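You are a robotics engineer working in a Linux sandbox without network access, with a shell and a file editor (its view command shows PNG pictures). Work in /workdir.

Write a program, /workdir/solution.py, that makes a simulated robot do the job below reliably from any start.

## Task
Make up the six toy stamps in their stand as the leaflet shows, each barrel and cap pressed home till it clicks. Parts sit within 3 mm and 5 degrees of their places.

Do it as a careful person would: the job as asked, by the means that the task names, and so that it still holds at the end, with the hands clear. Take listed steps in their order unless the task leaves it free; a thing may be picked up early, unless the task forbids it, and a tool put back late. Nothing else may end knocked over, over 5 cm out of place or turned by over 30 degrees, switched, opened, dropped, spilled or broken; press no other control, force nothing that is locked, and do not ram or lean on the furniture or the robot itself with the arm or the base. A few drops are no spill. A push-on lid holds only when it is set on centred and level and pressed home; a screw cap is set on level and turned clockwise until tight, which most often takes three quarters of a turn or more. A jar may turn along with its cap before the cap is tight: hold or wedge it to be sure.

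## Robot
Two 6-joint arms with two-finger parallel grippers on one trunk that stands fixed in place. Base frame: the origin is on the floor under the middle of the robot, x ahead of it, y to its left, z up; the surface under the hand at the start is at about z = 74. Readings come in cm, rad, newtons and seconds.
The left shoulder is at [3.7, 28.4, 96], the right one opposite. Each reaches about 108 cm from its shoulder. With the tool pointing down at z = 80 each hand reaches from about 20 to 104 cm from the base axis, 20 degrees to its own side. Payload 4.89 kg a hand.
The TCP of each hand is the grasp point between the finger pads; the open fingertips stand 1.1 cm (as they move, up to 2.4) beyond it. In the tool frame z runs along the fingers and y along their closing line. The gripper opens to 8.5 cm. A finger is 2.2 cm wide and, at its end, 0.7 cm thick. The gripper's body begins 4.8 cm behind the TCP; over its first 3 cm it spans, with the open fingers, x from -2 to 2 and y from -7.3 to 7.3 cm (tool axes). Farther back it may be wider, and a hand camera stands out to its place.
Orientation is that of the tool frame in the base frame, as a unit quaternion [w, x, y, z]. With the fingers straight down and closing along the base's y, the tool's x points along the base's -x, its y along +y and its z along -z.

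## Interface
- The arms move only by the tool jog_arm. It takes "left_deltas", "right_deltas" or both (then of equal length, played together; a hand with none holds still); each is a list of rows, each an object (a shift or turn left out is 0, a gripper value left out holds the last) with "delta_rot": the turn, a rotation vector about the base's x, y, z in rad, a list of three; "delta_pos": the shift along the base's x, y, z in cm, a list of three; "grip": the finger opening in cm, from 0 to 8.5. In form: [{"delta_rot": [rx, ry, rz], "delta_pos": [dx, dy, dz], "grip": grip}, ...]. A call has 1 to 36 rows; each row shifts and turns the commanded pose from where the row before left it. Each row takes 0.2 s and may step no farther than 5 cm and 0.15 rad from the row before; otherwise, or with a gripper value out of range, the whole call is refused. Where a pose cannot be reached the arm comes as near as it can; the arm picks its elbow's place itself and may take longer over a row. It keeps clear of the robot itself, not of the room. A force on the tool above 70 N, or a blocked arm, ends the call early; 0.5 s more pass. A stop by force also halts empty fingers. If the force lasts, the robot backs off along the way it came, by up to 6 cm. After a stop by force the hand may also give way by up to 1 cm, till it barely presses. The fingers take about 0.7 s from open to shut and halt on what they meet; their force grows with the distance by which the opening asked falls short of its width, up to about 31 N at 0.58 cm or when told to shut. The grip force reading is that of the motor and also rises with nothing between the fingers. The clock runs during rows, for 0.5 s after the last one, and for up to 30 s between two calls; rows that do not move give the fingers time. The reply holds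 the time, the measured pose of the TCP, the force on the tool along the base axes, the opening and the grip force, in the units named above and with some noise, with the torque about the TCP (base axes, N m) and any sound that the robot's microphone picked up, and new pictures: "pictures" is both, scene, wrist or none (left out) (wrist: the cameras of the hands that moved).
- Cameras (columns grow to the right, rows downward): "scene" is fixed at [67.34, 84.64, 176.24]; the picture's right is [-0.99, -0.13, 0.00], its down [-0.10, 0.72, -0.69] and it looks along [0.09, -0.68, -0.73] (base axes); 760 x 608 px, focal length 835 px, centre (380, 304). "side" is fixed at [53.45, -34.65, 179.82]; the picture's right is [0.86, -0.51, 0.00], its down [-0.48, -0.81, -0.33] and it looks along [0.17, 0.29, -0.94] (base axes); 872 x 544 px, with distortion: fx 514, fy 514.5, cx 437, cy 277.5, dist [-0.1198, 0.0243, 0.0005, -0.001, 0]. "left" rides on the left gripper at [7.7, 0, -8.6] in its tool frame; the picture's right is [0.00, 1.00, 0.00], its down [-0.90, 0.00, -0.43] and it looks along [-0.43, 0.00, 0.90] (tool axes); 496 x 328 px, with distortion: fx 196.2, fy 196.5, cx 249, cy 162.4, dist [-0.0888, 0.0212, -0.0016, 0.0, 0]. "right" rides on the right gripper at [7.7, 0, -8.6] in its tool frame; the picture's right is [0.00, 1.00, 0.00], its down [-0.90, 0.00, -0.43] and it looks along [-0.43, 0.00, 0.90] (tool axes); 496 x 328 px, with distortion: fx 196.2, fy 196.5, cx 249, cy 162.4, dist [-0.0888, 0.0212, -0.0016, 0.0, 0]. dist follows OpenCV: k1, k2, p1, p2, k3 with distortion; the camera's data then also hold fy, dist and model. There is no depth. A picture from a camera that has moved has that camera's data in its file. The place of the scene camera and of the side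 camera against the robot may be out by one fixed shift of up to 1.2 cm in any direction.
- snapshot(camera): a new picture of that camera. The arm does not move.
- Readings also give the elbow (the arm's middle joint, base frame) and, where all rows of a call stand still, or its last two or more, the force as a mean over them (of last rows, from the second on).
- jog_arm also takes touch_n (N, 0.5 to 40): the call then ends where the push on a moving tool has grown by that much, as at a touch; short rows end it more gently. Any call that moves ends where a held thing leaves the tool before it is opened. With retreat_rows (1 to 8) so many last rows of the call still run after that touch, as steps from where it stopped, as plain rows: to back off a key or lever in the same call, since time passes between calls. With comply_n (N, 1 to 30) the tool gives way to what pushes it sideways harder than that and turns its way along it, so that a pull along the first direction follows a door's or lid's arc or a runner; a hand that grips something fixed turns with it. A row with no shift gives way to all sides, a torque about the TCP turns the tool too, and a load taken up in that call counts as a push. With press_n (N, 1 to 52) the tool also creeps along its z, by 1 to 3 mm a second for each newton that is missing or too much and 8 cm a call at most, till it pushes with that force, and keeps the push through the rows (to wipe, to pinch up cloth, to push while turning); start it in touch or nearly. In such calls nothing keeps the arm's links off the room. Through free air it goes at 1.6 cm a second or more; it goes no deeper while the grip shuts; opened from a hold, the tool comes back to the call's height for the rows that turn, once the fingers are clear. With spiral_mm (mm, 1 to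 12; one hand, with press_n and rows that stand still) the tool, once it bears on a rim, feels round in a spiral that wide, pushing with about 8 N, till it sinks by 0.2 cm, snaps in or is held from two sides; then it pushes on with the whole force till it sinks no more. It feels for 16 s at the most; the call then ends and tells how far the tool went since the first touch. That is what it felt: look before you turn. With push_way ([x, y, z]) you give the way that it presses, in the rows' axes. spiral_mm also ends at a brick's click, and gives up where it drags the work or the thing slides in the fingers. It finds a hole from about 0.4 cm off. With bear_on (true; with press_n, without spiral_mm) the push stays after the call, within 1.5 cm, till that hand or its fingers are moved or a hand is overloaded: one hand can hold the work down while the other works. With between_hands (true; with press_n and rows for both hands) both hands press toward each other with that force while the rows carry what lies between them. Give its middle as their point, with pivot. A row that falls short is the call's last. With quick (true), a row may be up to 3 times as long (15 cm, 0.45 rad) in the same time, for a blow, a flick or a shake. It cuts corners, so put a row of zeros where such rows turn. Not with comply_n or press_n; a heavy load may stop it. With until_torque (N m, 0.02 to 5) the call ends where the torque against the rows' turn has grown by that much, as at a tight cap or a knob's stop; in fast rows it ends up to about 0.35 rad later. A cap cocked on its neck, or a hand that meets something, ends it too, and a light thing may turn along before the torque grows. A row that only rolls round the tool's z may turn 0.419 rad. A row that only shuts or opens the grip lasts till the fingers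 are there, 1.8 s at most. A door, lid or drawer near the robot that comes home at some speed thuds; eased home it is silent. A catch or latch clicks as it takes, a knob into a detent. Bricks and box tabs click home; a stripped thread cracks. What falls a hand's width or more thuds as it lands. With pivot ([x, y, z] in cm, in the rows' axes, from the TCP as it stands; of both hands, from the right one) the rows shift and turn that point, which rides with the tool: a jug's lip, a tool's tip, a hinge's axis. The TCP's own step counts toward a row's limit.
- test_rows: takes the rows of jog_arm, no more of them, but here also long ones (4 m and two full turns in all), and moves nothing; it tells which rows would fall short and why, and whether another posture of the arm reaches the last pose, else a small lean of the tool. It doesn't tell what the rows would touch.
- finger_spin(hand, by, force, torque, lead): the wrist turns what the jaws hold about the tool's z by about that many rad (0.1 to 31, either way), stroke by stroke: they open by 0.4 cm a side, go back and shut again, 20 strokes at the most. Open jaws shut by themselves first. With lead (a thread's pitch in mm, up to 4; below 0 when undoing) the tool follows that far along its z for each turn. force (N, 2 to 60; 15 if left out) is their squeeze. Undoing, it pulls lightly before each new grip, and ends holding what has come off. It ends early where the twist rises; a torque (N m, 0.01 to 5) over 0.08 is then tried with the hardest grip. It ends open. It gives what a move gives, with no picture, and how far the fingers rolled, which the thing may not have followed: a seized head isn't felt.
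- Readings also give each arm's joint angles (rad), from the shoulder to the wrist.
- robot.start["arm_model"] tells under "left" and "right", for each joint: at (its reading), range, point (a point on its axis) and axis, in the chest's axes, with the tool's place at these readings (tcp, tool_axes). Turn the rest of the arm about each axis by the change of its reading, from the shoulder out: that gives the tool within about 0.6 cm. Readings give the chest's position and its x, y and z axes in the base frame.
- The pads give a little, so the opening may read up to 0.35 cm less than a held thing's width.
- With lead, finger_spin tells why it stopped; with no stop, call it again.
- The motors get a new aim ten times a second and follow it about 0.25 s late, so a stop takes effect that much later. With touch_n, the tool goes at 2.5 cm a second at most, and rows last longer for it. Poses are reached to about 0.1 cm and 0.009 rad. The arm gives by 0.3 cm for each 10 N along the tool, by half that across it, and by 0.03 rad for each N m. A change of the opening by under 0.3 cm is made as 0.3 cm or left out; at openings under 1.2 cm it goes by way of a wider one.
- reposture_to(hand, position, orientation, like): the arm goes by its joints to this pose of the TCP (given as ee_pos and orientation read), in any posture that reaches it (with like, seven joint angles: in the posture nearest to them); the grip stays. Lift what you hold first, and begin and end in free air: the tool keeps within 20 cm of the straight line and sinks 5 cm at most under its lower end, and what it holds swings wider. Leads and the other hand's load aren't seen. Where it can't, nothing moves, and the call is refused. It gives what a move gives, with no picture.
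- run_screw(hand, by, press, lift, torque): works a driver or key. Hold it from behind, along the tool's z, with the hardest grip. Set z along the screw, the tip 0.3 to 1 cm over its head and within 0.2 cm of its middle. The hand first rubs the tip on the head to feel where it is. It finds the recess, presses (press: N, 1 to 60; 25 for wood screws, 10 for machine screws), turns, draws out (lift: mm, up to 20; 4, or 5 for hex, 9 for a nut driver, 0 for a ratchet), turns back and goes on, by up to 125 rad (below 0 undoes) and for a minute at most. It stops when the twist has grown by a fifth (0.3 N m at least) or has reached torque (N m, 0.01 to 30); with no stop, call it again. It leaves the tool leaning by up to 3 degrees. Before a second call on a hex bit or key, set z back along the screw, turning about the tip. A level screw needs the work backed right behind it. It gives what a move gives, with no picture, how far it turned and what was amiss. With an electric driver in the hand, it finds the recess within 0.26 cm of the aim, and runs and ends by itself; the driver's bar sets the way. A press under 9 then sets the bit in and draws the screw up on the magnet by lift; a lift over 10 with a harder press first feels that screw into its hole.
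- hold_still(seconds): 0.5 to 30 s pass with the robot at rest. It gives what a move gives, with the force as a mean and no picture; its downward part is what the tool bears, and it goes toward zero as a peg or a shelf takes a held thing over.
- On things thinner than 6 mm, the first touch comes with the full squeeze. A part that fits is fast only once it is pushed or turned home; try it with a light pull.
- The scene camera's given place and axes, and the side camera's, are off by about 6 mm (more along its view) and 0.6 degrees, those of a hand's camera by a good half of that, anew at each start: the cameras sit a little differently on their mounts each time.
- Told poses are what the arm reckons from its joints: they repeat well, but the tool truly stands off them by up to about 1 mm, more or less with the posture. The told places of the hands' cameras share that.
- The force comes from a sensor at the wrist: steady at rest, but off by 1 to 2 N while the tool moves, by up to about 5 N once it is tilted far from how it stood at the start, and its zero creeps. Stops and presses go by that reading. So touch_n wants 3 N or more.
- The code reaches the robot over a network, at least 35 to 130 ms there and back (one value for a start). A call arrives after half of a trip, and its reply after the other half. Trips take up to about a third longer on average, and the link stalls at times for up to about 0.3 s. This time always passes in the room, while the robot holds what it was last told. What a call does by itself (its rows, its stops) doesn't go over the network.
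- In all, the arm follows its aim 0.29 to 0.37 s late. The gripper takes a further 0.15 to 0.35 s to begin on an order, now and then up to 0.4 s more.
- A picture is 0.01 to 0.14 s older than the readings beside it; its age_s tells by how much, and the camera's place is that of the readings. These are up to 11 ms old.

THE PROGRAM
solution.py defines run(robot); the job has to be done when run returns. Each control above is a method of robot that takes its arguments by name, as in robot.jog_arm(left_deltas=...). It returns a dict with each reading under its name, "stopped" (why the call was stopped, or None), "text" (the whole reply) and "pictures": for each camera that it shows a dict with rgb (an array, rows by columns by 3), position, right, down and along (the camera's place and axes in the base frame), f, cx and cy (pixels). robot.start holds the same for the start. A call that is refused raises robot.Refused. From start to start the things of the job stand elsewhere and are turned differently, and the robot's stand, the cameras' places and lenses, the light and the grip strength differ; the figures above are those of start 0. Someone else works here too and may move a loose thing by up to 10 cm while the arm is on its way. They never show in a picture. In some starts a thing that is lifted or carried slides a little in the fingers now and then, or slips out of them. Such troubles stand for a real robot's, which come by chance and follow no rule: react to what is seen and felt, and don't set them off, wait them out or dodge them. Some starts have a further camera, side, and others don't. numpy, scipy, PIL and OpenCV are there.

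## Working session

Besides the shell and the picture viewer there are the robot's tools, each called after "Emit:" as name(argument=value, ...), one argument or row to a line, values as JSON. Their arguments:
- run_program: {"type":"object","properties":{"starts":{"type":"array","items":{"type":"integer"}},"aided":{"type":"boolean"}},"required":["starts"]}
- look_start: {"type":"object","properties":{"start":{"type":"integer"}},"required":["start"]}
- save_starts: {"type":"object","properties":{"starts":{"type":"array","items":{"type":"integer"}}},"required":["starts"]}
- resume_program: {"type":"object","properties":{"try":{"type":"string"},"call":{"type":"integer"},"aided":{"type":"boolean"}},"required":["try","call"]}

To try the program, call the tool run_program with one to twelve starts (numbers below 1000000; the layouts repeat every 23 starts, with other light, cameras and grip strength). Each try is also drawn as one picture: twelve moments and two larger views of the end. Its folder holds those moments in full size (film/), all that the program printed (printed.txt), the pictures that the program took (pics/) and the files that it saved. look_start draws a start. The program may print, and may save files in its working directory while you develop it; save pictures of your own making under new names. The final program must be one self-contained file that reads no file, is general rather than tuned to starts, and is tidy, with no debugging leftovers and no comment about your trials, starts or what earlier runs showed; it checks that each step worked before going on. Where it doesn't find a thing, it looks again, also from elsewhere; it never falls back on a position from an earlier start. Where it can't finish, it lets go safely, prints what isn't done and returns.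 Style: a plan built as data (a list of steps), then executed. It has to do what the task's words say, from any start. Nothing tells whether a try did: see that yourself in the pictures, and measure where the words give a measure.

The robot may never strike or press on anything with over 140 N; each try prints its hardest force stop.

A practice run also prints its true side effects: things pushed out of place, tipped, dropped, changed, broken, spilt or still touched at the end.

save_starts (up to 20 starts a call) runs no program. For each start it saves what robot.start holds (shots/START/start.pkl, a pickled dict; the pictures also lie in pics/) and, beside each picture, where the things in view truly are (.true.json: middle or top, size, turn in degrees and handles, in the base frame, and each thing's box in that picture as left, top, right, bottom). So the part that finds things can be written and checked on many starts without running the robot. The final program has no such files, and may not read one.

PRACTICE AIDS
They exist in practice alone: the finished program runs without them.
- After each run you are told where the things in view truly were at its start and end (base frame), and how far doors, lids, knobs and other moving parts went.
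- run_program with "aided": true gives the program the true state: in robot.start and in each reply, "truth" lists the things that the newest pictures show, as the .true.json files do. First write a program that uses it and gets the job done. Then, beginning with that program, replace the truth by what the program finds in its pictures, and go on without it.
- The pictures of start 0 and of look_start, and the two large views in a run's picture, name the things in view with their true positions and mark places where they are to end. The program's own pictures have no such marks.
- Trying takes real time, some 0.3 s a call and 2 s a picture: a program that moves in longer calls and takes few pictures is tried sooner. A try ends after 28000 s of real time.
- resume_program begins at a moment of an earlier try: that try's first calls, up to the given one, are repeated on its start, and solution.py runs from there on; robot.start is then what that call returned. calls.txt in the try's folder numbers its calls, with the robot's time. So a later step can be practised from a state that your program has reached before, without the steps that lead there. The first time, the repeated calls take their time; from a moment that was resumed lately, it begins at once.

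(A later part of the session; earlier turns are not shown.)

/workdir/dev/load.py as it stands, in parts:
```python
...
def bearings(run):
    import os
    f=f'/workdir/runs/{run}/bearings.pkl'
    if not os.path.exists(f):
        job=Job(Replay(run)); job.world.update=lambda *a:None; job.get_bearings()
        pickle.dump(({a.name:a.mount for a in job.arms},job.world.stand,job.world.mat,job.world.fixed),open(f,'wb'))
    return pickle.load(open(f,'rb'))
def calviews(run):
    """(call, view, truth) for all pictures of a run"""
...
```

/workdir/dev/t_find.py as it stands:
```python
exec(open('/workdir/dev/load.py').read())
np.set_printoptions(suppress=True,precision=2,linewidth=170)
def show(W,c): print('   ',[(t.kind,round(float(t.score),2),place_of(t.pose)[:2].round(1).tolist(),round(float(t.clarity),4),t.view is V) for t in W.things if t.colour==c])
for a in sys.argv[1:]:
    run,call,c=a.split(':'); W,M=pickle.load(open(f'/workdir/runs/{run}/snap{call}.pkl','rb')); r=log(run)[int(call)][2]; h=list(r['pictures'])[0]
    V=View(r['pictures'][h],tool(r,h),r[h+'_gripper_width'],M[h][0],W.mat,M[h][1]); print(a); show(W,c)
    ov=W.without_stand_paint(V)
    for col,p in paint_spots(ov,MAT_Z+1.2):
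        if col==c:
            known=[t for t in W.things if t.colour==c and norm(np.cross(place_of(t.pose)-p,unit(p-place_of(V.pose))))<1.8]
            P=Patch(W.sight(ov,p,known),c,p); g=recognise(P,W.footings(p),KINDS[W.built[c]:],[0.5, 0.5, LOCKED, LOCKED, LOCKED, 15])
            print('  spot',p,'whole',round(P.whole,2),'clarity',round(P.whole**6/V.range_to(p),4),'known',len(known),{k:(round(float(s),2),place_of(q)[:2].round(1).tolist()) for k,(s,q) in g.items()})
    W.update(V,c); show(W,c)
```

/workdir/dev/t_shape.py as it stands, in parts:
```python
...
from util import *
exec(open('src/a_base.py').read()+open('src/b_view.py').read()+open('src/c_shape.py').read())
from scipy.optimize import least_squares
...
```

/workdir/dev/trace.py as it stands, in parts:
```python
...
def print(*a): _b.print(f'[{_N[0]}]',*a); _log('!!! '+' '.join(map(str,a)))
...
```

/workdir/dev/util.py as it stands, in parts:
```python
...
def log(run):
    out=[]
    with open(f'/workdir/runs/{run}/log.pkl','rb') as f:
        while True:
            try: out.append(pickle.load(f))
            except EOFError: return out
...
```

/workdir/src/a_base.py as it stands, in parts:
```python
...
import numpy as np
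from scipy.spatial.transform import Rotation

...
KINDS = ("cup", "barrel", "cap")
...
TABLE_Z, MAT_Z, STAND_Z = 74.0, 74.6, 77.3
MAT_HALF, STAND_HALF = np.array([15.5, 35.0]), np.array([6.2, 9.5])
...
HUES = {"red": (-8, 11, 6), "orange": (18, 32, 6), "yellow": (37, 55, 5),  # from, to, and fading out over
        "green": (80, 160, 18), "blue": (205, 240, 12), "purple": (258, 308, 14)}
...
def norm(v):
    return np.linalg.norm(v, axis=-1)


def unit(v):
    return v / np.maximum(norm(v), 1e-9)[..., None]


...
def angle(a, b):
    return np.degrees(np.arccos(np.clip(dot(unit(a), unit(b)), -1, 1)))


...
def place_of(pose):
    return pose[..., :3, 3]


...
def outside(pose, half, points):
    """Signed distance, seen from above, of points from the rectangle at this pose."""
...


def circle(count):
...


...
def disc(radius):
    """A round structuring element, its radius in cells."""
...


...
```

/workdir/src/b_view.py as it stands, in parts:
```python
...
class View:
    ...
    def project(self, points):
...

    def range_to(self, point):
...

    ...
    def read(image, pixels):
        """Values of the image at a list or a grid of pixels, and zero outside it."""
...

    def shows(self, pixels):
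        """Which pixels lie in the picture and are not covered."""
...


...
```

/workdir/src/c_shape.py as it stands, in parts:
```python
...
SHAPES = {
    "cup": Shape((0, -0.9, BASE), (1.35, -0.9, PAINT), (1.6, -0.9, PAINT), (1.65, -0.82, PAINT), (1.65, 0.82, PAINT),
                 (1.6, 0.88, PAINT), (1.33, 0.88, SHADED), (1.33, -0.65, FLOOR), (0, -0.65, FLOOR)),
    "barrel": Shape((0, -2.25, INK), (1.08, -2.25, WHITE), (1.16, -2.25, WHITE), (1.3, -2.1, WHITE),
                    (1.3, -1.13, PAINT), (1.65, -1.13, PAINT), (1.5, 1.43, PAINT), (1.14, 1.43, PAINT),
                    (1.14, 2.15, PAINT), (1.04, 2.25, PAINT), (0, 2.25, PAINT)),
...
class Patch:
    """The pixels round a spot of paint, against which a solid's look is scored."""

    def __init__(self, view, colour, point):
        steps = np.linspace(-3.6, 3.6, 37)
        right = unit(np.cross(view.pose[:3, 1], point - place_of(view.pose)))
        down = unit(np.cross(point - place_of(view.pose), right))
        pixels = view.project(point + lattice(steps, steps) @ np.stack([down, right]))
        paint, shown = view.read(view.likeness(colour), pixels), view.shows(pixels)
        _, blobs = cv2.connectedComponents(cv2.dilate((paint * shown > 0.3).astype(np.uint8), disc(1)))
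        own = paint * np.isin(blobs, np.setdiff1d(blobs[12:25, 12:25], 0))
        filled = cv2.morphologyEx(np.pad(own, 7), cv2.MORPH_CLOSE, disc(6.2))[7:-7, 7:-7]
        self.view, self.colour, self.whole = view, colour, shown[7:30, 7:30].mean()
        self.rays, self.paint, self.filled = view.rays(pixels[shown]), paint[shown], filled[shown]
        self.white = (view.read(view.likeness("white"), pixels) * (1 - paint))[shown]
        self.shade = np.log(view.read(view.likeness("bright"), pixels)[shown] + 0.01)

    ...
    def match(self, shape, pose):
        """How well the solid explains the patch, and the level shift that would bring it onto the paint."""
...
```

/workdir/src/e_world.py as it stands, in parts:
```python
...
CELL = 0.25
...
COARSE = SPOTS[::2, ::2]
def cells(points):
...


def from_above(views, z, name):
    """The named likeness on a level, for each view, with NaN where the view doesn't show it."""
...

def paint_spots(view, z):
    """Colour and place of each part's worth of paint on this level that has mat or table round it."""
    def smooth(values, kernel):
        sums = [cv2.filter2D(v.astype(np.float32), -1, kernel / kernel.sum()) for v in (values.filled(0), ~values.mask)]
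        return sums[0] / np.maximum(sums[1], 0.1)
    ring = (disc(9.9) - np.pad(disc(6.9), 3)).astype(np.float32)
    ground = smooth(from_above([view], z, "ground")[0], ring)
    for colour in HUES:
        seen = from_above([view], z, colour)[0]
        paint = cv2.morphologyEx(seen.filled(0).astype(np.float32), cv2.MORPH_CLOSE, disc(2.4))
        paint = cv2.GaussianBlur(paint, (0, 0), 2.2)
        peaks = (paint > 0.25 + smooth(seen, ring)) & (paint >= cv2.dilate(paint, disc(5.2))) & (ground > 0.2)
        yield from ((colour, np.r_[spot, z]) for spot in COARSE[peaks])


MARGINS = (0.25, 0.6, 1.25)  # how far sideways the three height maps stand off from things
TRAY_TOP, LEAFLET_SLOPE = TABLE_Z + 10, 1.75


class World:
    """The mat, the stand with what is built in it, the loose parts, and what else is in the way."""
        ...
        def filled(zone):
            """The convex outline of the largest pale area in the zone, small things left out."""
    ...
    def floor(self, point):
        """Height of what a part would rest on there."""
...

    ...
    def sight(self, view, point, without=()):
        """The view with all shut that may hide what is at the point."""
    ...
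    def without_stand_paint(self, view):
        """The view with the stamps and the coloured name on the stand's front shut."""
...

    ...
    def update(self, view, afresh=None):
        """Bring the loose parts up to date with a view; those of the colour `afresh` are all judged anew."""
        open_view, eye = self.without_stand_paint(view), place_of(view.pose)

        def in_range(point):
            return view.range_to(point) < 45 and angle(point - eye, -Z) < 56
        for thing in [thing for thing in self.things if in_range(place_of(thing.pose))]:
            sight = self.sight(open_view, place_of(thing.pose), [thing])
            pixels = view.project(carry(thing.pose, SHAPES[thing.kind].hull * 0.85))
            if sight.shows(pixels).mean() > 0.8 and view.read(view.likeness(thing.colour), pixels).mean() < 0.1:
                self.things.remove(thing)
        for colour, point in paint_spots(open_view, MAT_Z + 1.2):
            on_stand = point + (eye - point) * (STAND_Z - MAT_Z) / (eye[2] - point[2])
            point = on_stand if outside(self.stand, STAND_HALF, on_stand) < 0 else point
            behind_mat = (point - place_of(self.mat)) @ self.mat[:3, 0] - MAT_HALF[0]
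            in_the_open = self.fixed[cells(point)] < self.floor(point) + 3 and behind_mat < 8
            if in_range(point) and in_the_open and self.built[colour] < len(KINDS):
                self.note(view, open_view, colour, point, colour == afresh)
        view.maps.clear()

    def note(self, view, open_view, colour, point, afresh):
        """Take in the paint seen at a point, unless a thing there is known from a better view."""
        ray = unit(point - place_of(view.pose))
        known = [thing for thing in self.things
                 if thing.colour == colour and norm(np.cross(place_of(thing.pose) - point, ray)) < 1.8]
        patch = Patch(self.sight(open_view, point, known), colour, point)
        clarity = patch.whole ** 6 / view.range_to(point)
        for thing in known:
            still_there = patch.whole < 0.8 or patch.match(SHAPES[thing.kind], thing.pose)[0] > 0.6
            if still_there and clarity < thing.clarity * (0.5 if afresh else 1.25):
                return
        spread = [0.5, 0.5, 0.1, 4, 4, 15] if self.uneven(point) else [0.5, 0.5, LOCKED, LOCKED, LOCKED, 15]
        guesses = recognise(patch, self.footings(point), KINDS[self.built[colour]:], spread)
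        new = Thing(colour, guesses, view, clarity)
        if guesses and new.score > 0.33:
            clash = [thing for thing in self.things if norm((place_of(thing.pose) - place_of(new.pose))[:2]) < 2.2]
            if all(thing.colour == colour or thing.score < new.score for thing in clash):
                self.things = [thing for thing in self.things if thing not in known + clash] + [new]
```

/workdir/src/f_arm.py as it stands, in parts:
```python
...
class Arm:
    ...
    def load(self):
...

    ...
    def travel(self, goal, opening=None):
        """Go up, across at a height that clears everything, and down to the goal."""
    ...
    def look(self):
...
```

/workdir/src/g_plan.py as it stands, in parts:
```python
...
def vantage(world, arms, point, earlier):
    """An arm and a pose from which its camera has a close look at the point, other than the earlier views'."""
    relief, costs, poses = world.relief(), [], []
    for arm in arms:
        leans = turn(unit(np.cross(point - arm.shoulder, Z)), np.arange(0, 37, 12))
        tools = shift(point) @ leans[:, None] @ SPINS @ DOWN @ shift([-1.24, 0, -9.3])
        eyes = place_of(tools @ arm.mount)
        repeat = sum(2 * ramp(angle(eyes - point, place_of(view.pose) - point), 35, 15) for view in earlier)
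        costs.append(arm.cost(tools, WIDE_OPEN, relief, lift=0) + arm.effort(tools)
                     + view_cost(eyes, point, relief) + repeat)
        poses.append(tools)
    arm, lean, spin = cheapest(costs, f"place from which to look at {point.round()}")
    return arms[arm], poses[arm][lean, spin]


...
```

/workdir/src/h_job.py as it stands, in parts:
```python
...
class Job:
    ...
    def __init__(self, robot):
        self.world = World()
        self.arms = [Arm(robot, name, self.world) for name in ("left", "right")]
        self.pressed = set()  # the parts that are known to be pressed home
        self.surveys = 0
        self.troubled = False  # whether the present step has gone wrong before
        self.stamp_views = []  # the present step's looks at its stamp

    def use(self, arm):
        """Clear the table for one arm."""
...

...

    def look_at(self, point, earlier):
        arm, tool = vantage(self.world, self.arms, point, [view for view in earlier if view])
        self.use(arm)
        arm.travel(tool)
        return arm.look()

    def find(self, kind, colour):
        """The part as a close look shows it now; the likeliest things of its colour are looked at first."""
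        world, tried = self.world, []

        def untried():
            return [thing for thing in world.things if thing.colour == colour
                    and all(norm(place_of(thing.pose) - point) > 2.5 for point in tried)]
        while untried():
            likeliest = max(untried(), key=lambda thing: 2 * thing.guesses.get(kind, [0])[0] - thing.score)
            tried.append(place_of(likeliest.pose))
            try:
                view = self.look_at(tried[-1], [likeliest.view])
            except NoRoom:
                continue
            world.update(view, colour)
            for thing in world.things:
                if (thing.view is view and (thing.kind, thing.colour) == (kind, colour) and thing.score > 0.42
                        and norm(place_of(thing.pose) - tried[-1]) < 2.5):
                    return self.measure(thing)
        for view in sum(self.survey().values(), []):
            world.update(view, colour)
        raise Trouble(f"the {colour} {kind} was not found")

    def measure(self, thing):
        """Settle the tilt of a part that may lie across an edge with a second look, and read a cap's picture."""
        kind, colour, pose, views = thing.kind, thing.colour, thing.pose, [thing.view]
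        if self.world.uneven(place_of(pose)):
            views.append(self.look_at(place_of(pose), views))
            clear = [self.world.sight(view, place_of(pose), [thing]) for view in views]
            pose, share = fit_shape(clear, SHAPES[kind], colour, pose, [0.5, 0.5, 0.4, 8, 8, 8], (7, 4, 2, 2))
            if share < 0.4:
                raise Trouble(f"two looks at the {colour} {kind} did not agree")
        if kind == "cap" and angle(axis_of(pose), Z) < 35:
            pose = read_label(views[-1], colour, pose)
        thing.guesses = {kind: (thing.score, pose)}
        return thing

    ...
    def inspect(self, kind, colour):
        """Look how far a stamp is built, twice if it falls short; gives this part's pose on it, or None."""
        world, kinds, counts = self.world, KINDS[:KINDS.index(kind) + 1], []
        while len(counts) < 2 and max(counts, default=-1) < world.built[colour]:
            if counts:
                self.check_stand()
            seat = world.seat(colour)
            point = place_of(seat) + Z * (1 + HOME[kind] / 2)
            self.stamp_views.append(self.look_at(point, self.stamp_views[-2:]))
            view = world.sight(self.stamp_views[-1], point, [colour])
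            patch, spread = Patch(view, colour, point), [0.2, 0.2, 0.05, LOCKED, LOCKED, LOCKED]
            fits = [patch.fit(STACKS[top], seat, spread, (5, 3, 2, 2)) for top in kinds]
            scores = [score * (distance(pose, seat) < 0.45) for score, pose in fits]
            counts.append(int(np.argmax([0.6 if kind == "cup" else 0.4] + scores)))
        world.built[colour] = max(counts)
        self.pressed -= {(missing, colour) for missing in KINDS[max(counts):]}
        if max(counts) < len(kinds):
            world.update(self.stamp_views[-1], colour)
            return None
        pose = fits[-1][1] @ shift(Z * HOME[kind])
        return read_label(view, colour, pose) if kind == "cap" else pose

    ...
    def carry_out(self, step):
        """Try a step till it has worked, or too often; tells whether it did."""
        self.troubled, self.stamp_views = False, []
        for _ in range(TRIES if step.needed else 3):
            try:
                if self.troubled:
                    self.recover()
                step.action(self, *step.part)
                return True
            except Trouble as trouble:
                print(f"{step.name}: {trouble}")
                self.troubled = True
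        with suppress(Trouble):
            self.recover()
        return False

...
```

```bash
cd /workdir; export OMP_NUM_THREADS=1; cat > dev/t_spots.py <<'E'
exec(open('/workdir/dev/load.py').read())
def new_spots(view, z, thr=.35, dmin=.55, rad=4.2, ringmax=.35):
    def smooth(values, kernel):
        sums = [cv2.filter2D(v.astype(np.float32), -1, kernel / kernel.sum()) for v in (values.filled(0), ~values.mask)]
        return sums[0] / np.maximum(sums[1], 0.1)
    ring = (disc(9.9) - np.pad(disc(6.9), 3)).astype(np.float32)
    ground = smooth(from_above([view], z, "ground")[0], ring)
    for colour in HUES:
        seen = from_above([view], z, colour)[0]
        paint = cv2.morphologyEx((seen.filled(0) > thr).astype(np.uint8), cv2.MORPH_CLOSE, disc(1.5))
        paint = binary_fill_holes(paint).astype(np.uint8)
        paint = cv2.morphologyEx(paint, cv2.MORPH_CLOSE, disc(CL))
        depth = cv2.GaussianBlur(cv2.distanceTransform(paint, cv2.DIST_L2, 5), (0, 0), 1) * 2 * CELL
        peaks = (depth > dmin) & (depth >= cv2.dilate(depth, disc(rad))) & (ground > 0.2) & (smooth(seen, ring) < ringmax)
        out=[]
        for spot in COARSE[peaks][np.argsort(-depth[peaks])]:
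            if all(norm(spot-o)>2.5 for o in out): out.append(spot)
        yield from ((colour, np.r_[spot, z]) for spot in out)
from scipy.ndimage import binary_fill_holes
import collections
res=collections.defaultdict(lambda:np.zeros(4,int))
for run in sys.argv[1:]:
    m,st,mat,fixed=bearings(run); W=World(); W.mat,W.stand,W.fixed=mat,st,fixed; T=log(run)[0][2]['truth']
    for i,v,_ in calviews(run):
        if i>43: break
        ov=W.without_stand_paint(v); eye=place_of(v.pose)
        inr=lambda p: v.range_to(p)<45 and angle(p-eye,-Z)<56
        vis=[t for t in T if inr(np.array(t['centre'])) and W.sight(ov,np.array(t['centre'])).shows(v.project(np.array(t['centre'])+circle(12)*1.6)).all()]
        for name,f,CL in (('old',lambda:paint_spots(ov,MAT_Z+1.2),0),('new2.4',lambda:new_spots(ov,MAT_Z+1.2),2.4),('new1.5',lambda:new_spots(ov,MAT_Z+1.2),1.5),('new2.4d.75',lambda:new_spots(ov,MAT_Z+1.2,dmin=.75),2.4),('new2.4t.25',lambda:new_spots(ov,MAT_Z+1.2,thr=.25,dmin=.75),2.4)):
            S=[(c,p) for c,p in f() if inr(p) and fixed[cells(p)]<W.floor(p)+3 and (p-place_of(mat))[0]-MAT_HALF[0]<8]
            near=lambda c,p,t: t['name'].startswith(c) and norm(np.cross(np.array(t['centre'])-p,unit(p-eye)))<1.8
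            n=[sum(near(c,p,t) for c,p in S) for t in vis]
            extra=sum(c!='purple' and not any(near(c,p,t) for t in T) for c,p in S)
            res[name]+=[len(n),n.count(0),sum(x>1 for x in n),extra]
            if name in('old','new2.4d.75'):
                for t,x in zip(vis,n):
                    if not x: res[name+' '+t['name']]+=[0,1,0,0]
for k in sorted(res): print(k,res[k])
E
rm -f runs/*/bearings.pkl.bak; time (python dev/t_spots.py 016_start{0,2,6,11,14,18} 015_start{5,7,8,9} > /tmp/o1 & python dev/t_spots.py 016_start{19,22} 015_start{10,12,13,15,16,17,21} 014_start4 >/tmp/o2; wait); paste /tmp/o1 /tmp/o2 | expand -t 50
```

```text
new1.5 [1231   14    1   36]                      new1.5 [1173   27    2   66]
new2.4 [1231   11    0   56]                      new2.4 [1173   19    0   99]
new2.4d.75 [1231   14    0   24]                  new2.4d.75 [1173   20    0   45]
new2.4d.75 blue picture cap [0 2 0 0]             new2.4d.75 blue stamp barrel [0 2 0 0]
new2.4d.75 blue stamp barrel [0 1 0 0]            new2.4d.75 green stamp barrel [0 2 0 0]
new2.4d.75 green dust cup [0 1 0 0]               new2.4d.75 orange dust cup [0 2 0 0]
new2.4d.75 green picture cap [0 1 0 0]            new2.4d.75 orange picture cap [0 1 0 0]
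new2.4d.75 green stamp barrel [0 3 0 0]           new2.4d.75 orange stamp barrel [0 3 0 0]
new2.4d.75 orange dust cup [0 1 0 0]              new2.4d.75 red dust cup [0 3 0 0]
new2.4d.75 purple dust cup [0 2 0 0]              new2.4d.75 red picture cap [0 1 0 0]
new2.4d.75 red dust cup [0 1 0 0]                 new2.4d.75 red stamp barrel [0 2 0 0]
new2.4d.75 yellow stamp barrel [0 2 0 0]          new2.4d.75 yellow picture cap [0 2 0 0]
new2.4t.25 [1231   10    0   55]                  new2.4d.75 yellow stamp barrel [0 2 0 0]
old [1231    9    0   51]                         new2.4t.25 [1173   19    0   87]
old blue dust cup [0 3 0 0]                       old [1173   15    0   93]
old blue stamp barrel [0 2 0 0]                   old blue stamp barrel [0 2 0 0]
old green stamp barrel [0 3 0 0]                  old green stamp barrel [0 2 0 0]
old yellow stamp barrel [0 1 0 0]                 old orange dust cup [0 1 0 0]
                                                  old orange stamp barrel [0 3 0 0]
                                                  old red dust cup [0 2 0 0]
                                                  old red picture cap [0 1 0 0]
                                                  old red stamp barrel [0 2 0 0]
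                                                  old yellow stamp barrel [0 2 0 0]
real	2m45.544s
user	4m48.293s
sys	0m2.405s
```

```bash
cd /workdir; export OMP_NUM_THREADS=1; python - <<'E'
def sub(f,old,new):
    s=open(f).read(); assert s.count(old)==1,(f,old,s.count(old)); open(f,'w').write(s.replace(old,new))
s=open('src/e_world.py').read()
old=s[s.index("def paint_spots"):s.index("MARGINS = ")]
sub('src/e_world.py',old,'''def paint_spots(view, z):
    """For each colour, the middle of each part's worth of paint on this level that has mat or table round it."""
    def round_about(values):
        ring = (disc(9.9) - np.pad(disc(6.9), 3)).astype(np.float32)
        sums = [cv2.filter2D(v.astype(np.float32), -1, ring / ring.sum()) for v in (values.filled(0), ~values.mask)]
        return sums[0] / np.maximum(sums[1], 0.1)
    on_ground = round_about(from_above([view], z, "ground")[0]) > 0.2
    spots = {colour: [] for colour in HUES}
    for colour, found in spots.items():
        seen = from_above([view], z, colour)[0]
        paint = binary_fill_holes(cv2.morphologyEx((seen.filled(0) > 0.3).astype(np.uint8), cv2.MORPH_CLOSE, disc(2.4)))
        depth = cv2.GaussianBlur(cv2.distanceTransform(paint.astype(np.uint8), cv2.DIST_L2, 5), (0, 0), 1) * 2 * CELL
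        peaks = (depth > 0.7) & (depth >= cv2.dilate(depth, disc(4.2))) & on_ground & (round_about(seen) < 0.35)
        for spot in COARSE[peaks][np.argsort(-depth[peaks])]:
            if all(norm(spot - other[:2]) > 2.5 for other in found):
                found.append(np.r_[spot, z])
    return spots


''')
sub('src/a_base.py','from scipy.spatial','from scipy.ndimage import binary_fill_holes\nfrom scipy.spatial')
s=open('src/e_world.py').read()
old=s[s.index("        for colour, point in paint_spots("):s.index("        spread = [0.5, 0.5, 0.1, 4, 4, 15]")]
sub('src/e_world.py',old,'''        for colour, spots in paint_spots(open_view, MAT_Z + 1.2).items():
            for spot in spots:
                on_stand = spot + (eye - spot) * (STAND_Z - MAT_Z) / (eye[2] - spot[2])
                point = on_stand if outside(self.stand, STAND_HALF, on_stand) < 0 else spot
                behind_mat = (point - place_of(self.mat)) @ self.mat[:3, 0] - MAT_HALF[0]
                in_the_open = self.fixed[cells(point)] < self.floor(point) + 3 and behind_mat < 8
                if in_range(point) and in_the_open and self.built[colour] < len(KINDS):
                    neighbours = [other for other in spots if other is not spot]
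                    self.note(view, open_view, colour, point, neighbours, colour == afresh)
        view.maps.clear()

    def note(self, view, open_view, colour, point, neighbours, afresh):
        """Take in the paint seen at a point, unless a thing there is known from a better view."""
        ray = unit(point - place_of(view.pose))
        known = [thing for thing in self.things
                 if thing.colour == colour and norm(np.cross(place_of(thing.pose) - point, ray)) < 1.8]
        patch = Patch(self.sight(open_view, point, known), colour, point, neighbours)
        clarity = patch.whole ** 6 / view.range_to(point)
        for thing in [] if afresh and patch.whole > 0.6 and view.range_to(point) < 24 else known:
            still_there = patch.whole < 0.8 or patch.match(SHAPES[thing.kind], thing.pose)[0] > 0.6
            if still_there and clarity < thing.clarity * (0.5 if afresh else 1.25):
                return
''')
sub('src/c_shape.py','''    """The pixels round a spot of paint, against which a solid's look is scored."""

    def __init__(self, view, colour, point):''','''    """The pixels round a spot of paint, up to half way to its neighbours, against which a solid's look is scored."""

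    def __init__(self, view, colour, point, neighbours=()):''')
sub('src/c_shape.py','''        _, blobs = cv2.connectedComponents(''','''        self.view, self.colour, self.whole = view, colour, shown[7:30, 7:30].mean()
        for other in neighbours:
            shown &= norm(pixels - view.project(point)) < norm(pixels - view.project(other))
        _, blobs = cv2.connectedComponents(''')
sub('src/c_shape.py','''        self.view, self.colour, self.whole = view, colour, shown[7:30, 7:30].mean()
        self.rays,''','''        self.rays,''')
# looks remembered per step
sub('src/h_job.py','''        self.stamp_views = []  # the present step's looks at its stamp
''','''        self.looks = []  # the present step's close looks: at which point, and from where
''')
sub('src/h_job.py','''    def look_at(self, point, earlier):
        arm, tool = vantage(self.world, self.arms, point, [view for view in earlier if view])
        self.use(arm)
        arm.travel(tool)
        return arm.look()
''','''    def look_at(self, point):
        """A close look, from another side than this step's earlier looks at that place."""
        arm, tool = vantage(self.world, self.arms, point, [eye for at, eye in self.looks if norm(at - point) < 3])
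        self.use(arm)
        arm.travel(tool)
        self.looks.append((point, place_of(tool @ arm.mount)))
        return arm.look()
''')
sub('src/h_job.py','self.look_at(tried[-1], [likeliest.view])','self.look_at(tried[-1])')
sub('src/h_job.py','self.look_at(place_of(pose), views)','self.look_at(place_of(pose))')
sub('src/h_job.py','''            self.stamp_views.append(self.look_at(point, self.stamp_views[-2:]))
            view = world.sight(self.stamp_views[-1], point, [colour])
''','''            whole_view = self.look_at(point)
            view = world.sight(whole_view, point, [colour])
''')
sub('src/h_job.py','world.update(self.stamp_views[-1], colour)','world.update(whole_view, colour)')
sub('src/h_job.py','self.troubled, self.stamp_views = False, []','self.troubled, self.looks = False, []')
sub('src/g_plan.py','''other than the earlier views'."""''','''other than the earlier ones."""''')
sub('src/g_plan.py','''angle(eyes - point, place_of(view.pose) - point), 35, 15) for view in earlier)''','''angle(eyes - point, eye - point), 35, 15) for eye in earlier)''')
s=open('dev/t_find.py').read()
s=s.replace("""    for col,p in paint_spots(ov,MAT_Z+1.2):
        if col==c:""","""    S=paint_spots(ov,MAT_Z+1.2)[c]
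    for p in S:
        if 1:""").replace("known),c,p)","known),c,p,[o for o in S if o is not p])")
open('dev/t_find.py','w').write(s)
E
python dev/t_find.py 016_start14:{261,303,305}:blue 016_start22:{383,422}:purple; (python dev/t_world2.py 016_start{0,2,6,11,14,18,19,22} 015_start{5,7} > /tmp/o1 & python dev/t_world2.py 015_start{8,9,10,12,13,15,16,17,21} 014_start{1,3,4,20} >/tmp/o2; wait); cat /tmp/o1 /tmp/o2
```

```text
016_start14:261:blue
    [('cap', 0.87, [87.0, -19.6], 0.0383, False), ('barrel', 0.48, [82.6, 22.8], 0.0712, False), ('barrel', 0.36, [82.7, 19.8], 0.0363, False)]
  spot [82.5 23.  75.8] whole 1.0 clarity 0.0525 known 1 {'cup': (0.57, [82.5, 22.8]), 'barrel': (0.83, [82.6, 23.2]), 'cap': (0.51, [82.6, 22.6])}
  spot [83.5 18.5 75.8] whole 0.81 clarity 0.0135 known 1 {'cup': (0.86, [83.6, 18.7]), 'barrel': (0.77, [83.2, 19.9]), 'cap': (0.65, [83.5, 18.8])}
    [('cap', 0.87, [87.0, -19.6], 0.0383, False), ('barrel', 0.83, [82.6, 23.2], 0.0525, True), ('cup', 0.86, [83.6, 18.7], 0.0205, True)]
016_start14:303:blue
    [('barrel', 0.94, [82.5, 23.4], 0.0295, False), ('barrel', 0.37, [82.8, 19.7], 0.0354, False), ('cap', 0.92, [87.0, -19.6], 0.0282, False)]
  spot [82.5 23.  75.8] whole 0.77 clarity 0.0112 known 1 {'cup': (0.66, [82.5, 23.0]), 'barrel': (0.9, [82.5, 23.2]), 'cap': (0.51, [82.8, 23.1])}
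  spot [83.5 19.  75.8] whole 0.91 clarity 0.0283 known 1 {'cup': (0.85, [83.5, 18.7]), 'barrel': (0.7, [82.8, 19.2]), 'cap': (0.52, [83.5, 18.5])}
  spot [ 87.  -19.5  75.8] whole 0.34 clarity 0.0 known 1 {'cup': (0.44, [87.3, -18.7]), 'barrel': (0.39, [87.4, -18.9]), 'cap': (0.85, [87.3, -19.7])}
    [('cap', 0.92, [87.0, -19.6], 0.0282, False), ('barrel', 0.9, [82.5, 23.2], 0.0112, True), ('cup', 0.87, [83.5, 18.7], 0.0265, True)]
016_start14:305:blue
    [('barrel', 0.94, [82.5, 23.4], 0.0295, False), ('barrel', 0.37, [82.8, 19.7], 0.0354, False), ('cap', 0.92, [87.0, -19.6], 0.0282, False)]
  spot [82.5 22.5 75.8] whole 1.0 clarity 0.0517 known 1 {'cup': (0.63, [82.7, 22.6]), 'barrel': (0.85, [82.6, 23.3]), 'cap': (0.46, [82.8, 22.5])}
  spot [83.5 19.  75.8] whole 0.79 clarity 0.0118 known 1 {'cup': (0.86, [83.6, 18.8]), 'barrel': (0.73, [83.3, 19.2]), 'cap': (0.57, [83.6, 18.5])}
    [('cap', 0.92, [87.0, -19.6], 0.0282, False), ('barrel', 0.85, [82.6, 23.3], 0.0517, True), ('cup', 0.87, [83.6, 18.8], 0.0102, True)]
016_start22:383:purple
    [('cap', 0.95, [74.1, 23.4], 0.0483, False), ('barrel', 0.89, [69.9, -6.2], 0.0329, False)]
  spot [74.  23.  75.8] whole 1.0 clarity 0.0273 known 1 {'barrel': (0.34, [73.8, 21.8]), 'cap': (0.9, [74.1, 23.4])}
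  spot [71.  -6.  75.8] whole 0.82 clarity 0.0154 known 1 {'barrel': (0.94, [70.0, -6.2]), 'cap': (0.52, [71.2, -5.6])}
    [('cap', 0.95, [74.1, 23.4], 0.0483, False), ('barrel', 0.94, [70.0, -6.2], 0.0154, True)]
016_start22:422:purple
    [('cap', 0.79, [74.2, 23.3], 0.0251, False), ('barrel', 0.91, [70.0, -6.3], 0.0457, False)]
  spot [70.  -6.5 75.8] whole 0.92 clarity 0.0316 known 1 {'barrel': (0.93, [70.0, -6.3]), 'cap': (0.52, [71.3, -5.9])}
  spot [122.    6.5  75.8] whole 0.64 clarity 0.0011 known 0 {'barrel': (0.25, [122.8, 6.3]), 'cap': (0.24, [124.2, 7.2])}
    [('cap', 0.79, [74.2, 23.3], 0.0251, False), ('barrel', 0.93, [70.0, -6.3], 0.0316, True)]
016_start0 18 [] extra ['purple cap 0.66 [70.0, 20.0, 75.0]', 'purple barrel 0.91 [75.0, -48.0, 76.0]']
016_start2 18 [] extra ['purple cap 0.58 [70.0, 12.0, 75.0]', 'purple barrel 0.86 [66.0, -4.0, 76.0]']
016_start6 18 [] extra ['purple cap 0.89 [85.0, 18.0, 75.0]', 'purple barrel 0.93 [67.0, -9.0, 76.0]']
016_start11 19 [] extra ['purple barrel 0.88 [90.0, -18.0, 76.0]', 'purple cap 0.91 [86.0, 34.0, 75.0]', 'yellow cup 0.45 [56.0, -28.0, 75.0]']
016_start14 18 [] extra ['purple cap 0.73 [92.0, 35.0, 75.0]', 'purple barrel 0.83 [99.0, -29.0, 76.0]']
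016_start18 19 [] extra ['purple barrel 0.90 [68.0, -16.0, 76.0]', 'purple cap 0.88 [87.0, 33.0, 75.0]', 'yellow cap 0.35 [102.0, -13.0, 75.0]']
016_start19 19 [] extra ['purple barrel 0.93 [62.0, -11.0, 76.0]', 'purple cap 0.82 [83.0, 24.0, 75.0]', 'purple cup 0.37 [103.0, 10.0, 75.0]']
016_start22 18 [] extra ['purple cap 0.92 [74.0, 23.0, 75.0]', 'purple barrel 0.91 [70.0, -6.0, 76.0]']
015_start5 18 ['green barrel->cup 0.58/0.48'] extra ['purple cap 0.79 [92.0, 21.0, 75.0]', 'purple barrel 0.80 [90.0, -3.0, 76.0]']
015_start7 18 [] extra ['purple barrel 0.90 [93.0, -30.0, 76.0]', 'purple cap 0.92 [79.0, 3.0, 75.0]']
015_start8 18 [] extra ['purple barrel 0.82 [70.0, -45.0, 76.0]', 'purple cap 0.93 [91.0, 15.0, 75.0]']
015_start9 18 [] extra ['purple cap 0.75 [97.0, 20.0, 75.0]', 'purple barrel 0.93 [94.0, -43.0, 76.0]']
015_start10 18 [] extra ['purple barrel 0.84 [92.0, -18.0, 76.0]', 'purple cap 0.93 [93.0, 15.0, 75.0]']
015_start12 18 ['green cup->cap 0.70/0.57'] extra ['purple cap 0.82 [92.0, 18.0, 75.0]', 'purple barrel 0.91 [67.0, -14.0, 76.0]']
015_start13 20 [] extra ['orange barrel 0.48 [89.0, 52.0, 76.0]', 'purple cap 0.91 [85.0, 31.0, 75.0]', 'purple barrel 0.85 [89.0, 6.0, 76.0]', 'purple barrel 0.41 [103.0, 4.0, 76.0]']
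015_start15 19 [] extra ['purple cap 0.92 [74.0, 4.0, 75.0]', 'purple barrel 0.93 [71.0, -17.0, 76.0]', 'purple cup 0.34 [108.0, -0.0, 75.0]']
015_start16 18 [] extra ['purple cap 0.89 [65.0, 26.0, 75.0]', 'purple barrel 0.91 [66.0, -13.0, 76.0]']
015_start17 18 [] extra ['purple barrel 0.90 [77.0, -26.0, 76.0]', 'purple cap 0.92 [90.0, 16.0, 75.0]']
015_start21 19 [] extra ['purple cap 0.94 [72.0, 20.0, 75.0]', 'purple barrel 0.76 [93.0, -47.0, 76.0]', 'purple cup 0.33 [103.0, -10.0, 75.0]']
014_start1 18 [] extra ['purple cap 0.83 [95.0, 27.0, 75.0]', 'purple barrel 0.94 [72.0, -15.0, 76.0]']
014_start3 18 [] extra ['purple cap 0.74 [93.0, 2.0, 75.0]', 'purple barrel 0.88 [85.0, -30.0, 76.0]']
014_start4 18 [] extra ['purple cap 0.93 [87.0, 12.0, 75.0]', 'purple barrel 0.92 [68.0, -44.0, 76.0]']
014_start20 18 [] extra ['purple cap 0.95 [96.0, 11.0, 75.0]', 'purple barrel 0.93 [72.0, -12.0, 76.0]']
```

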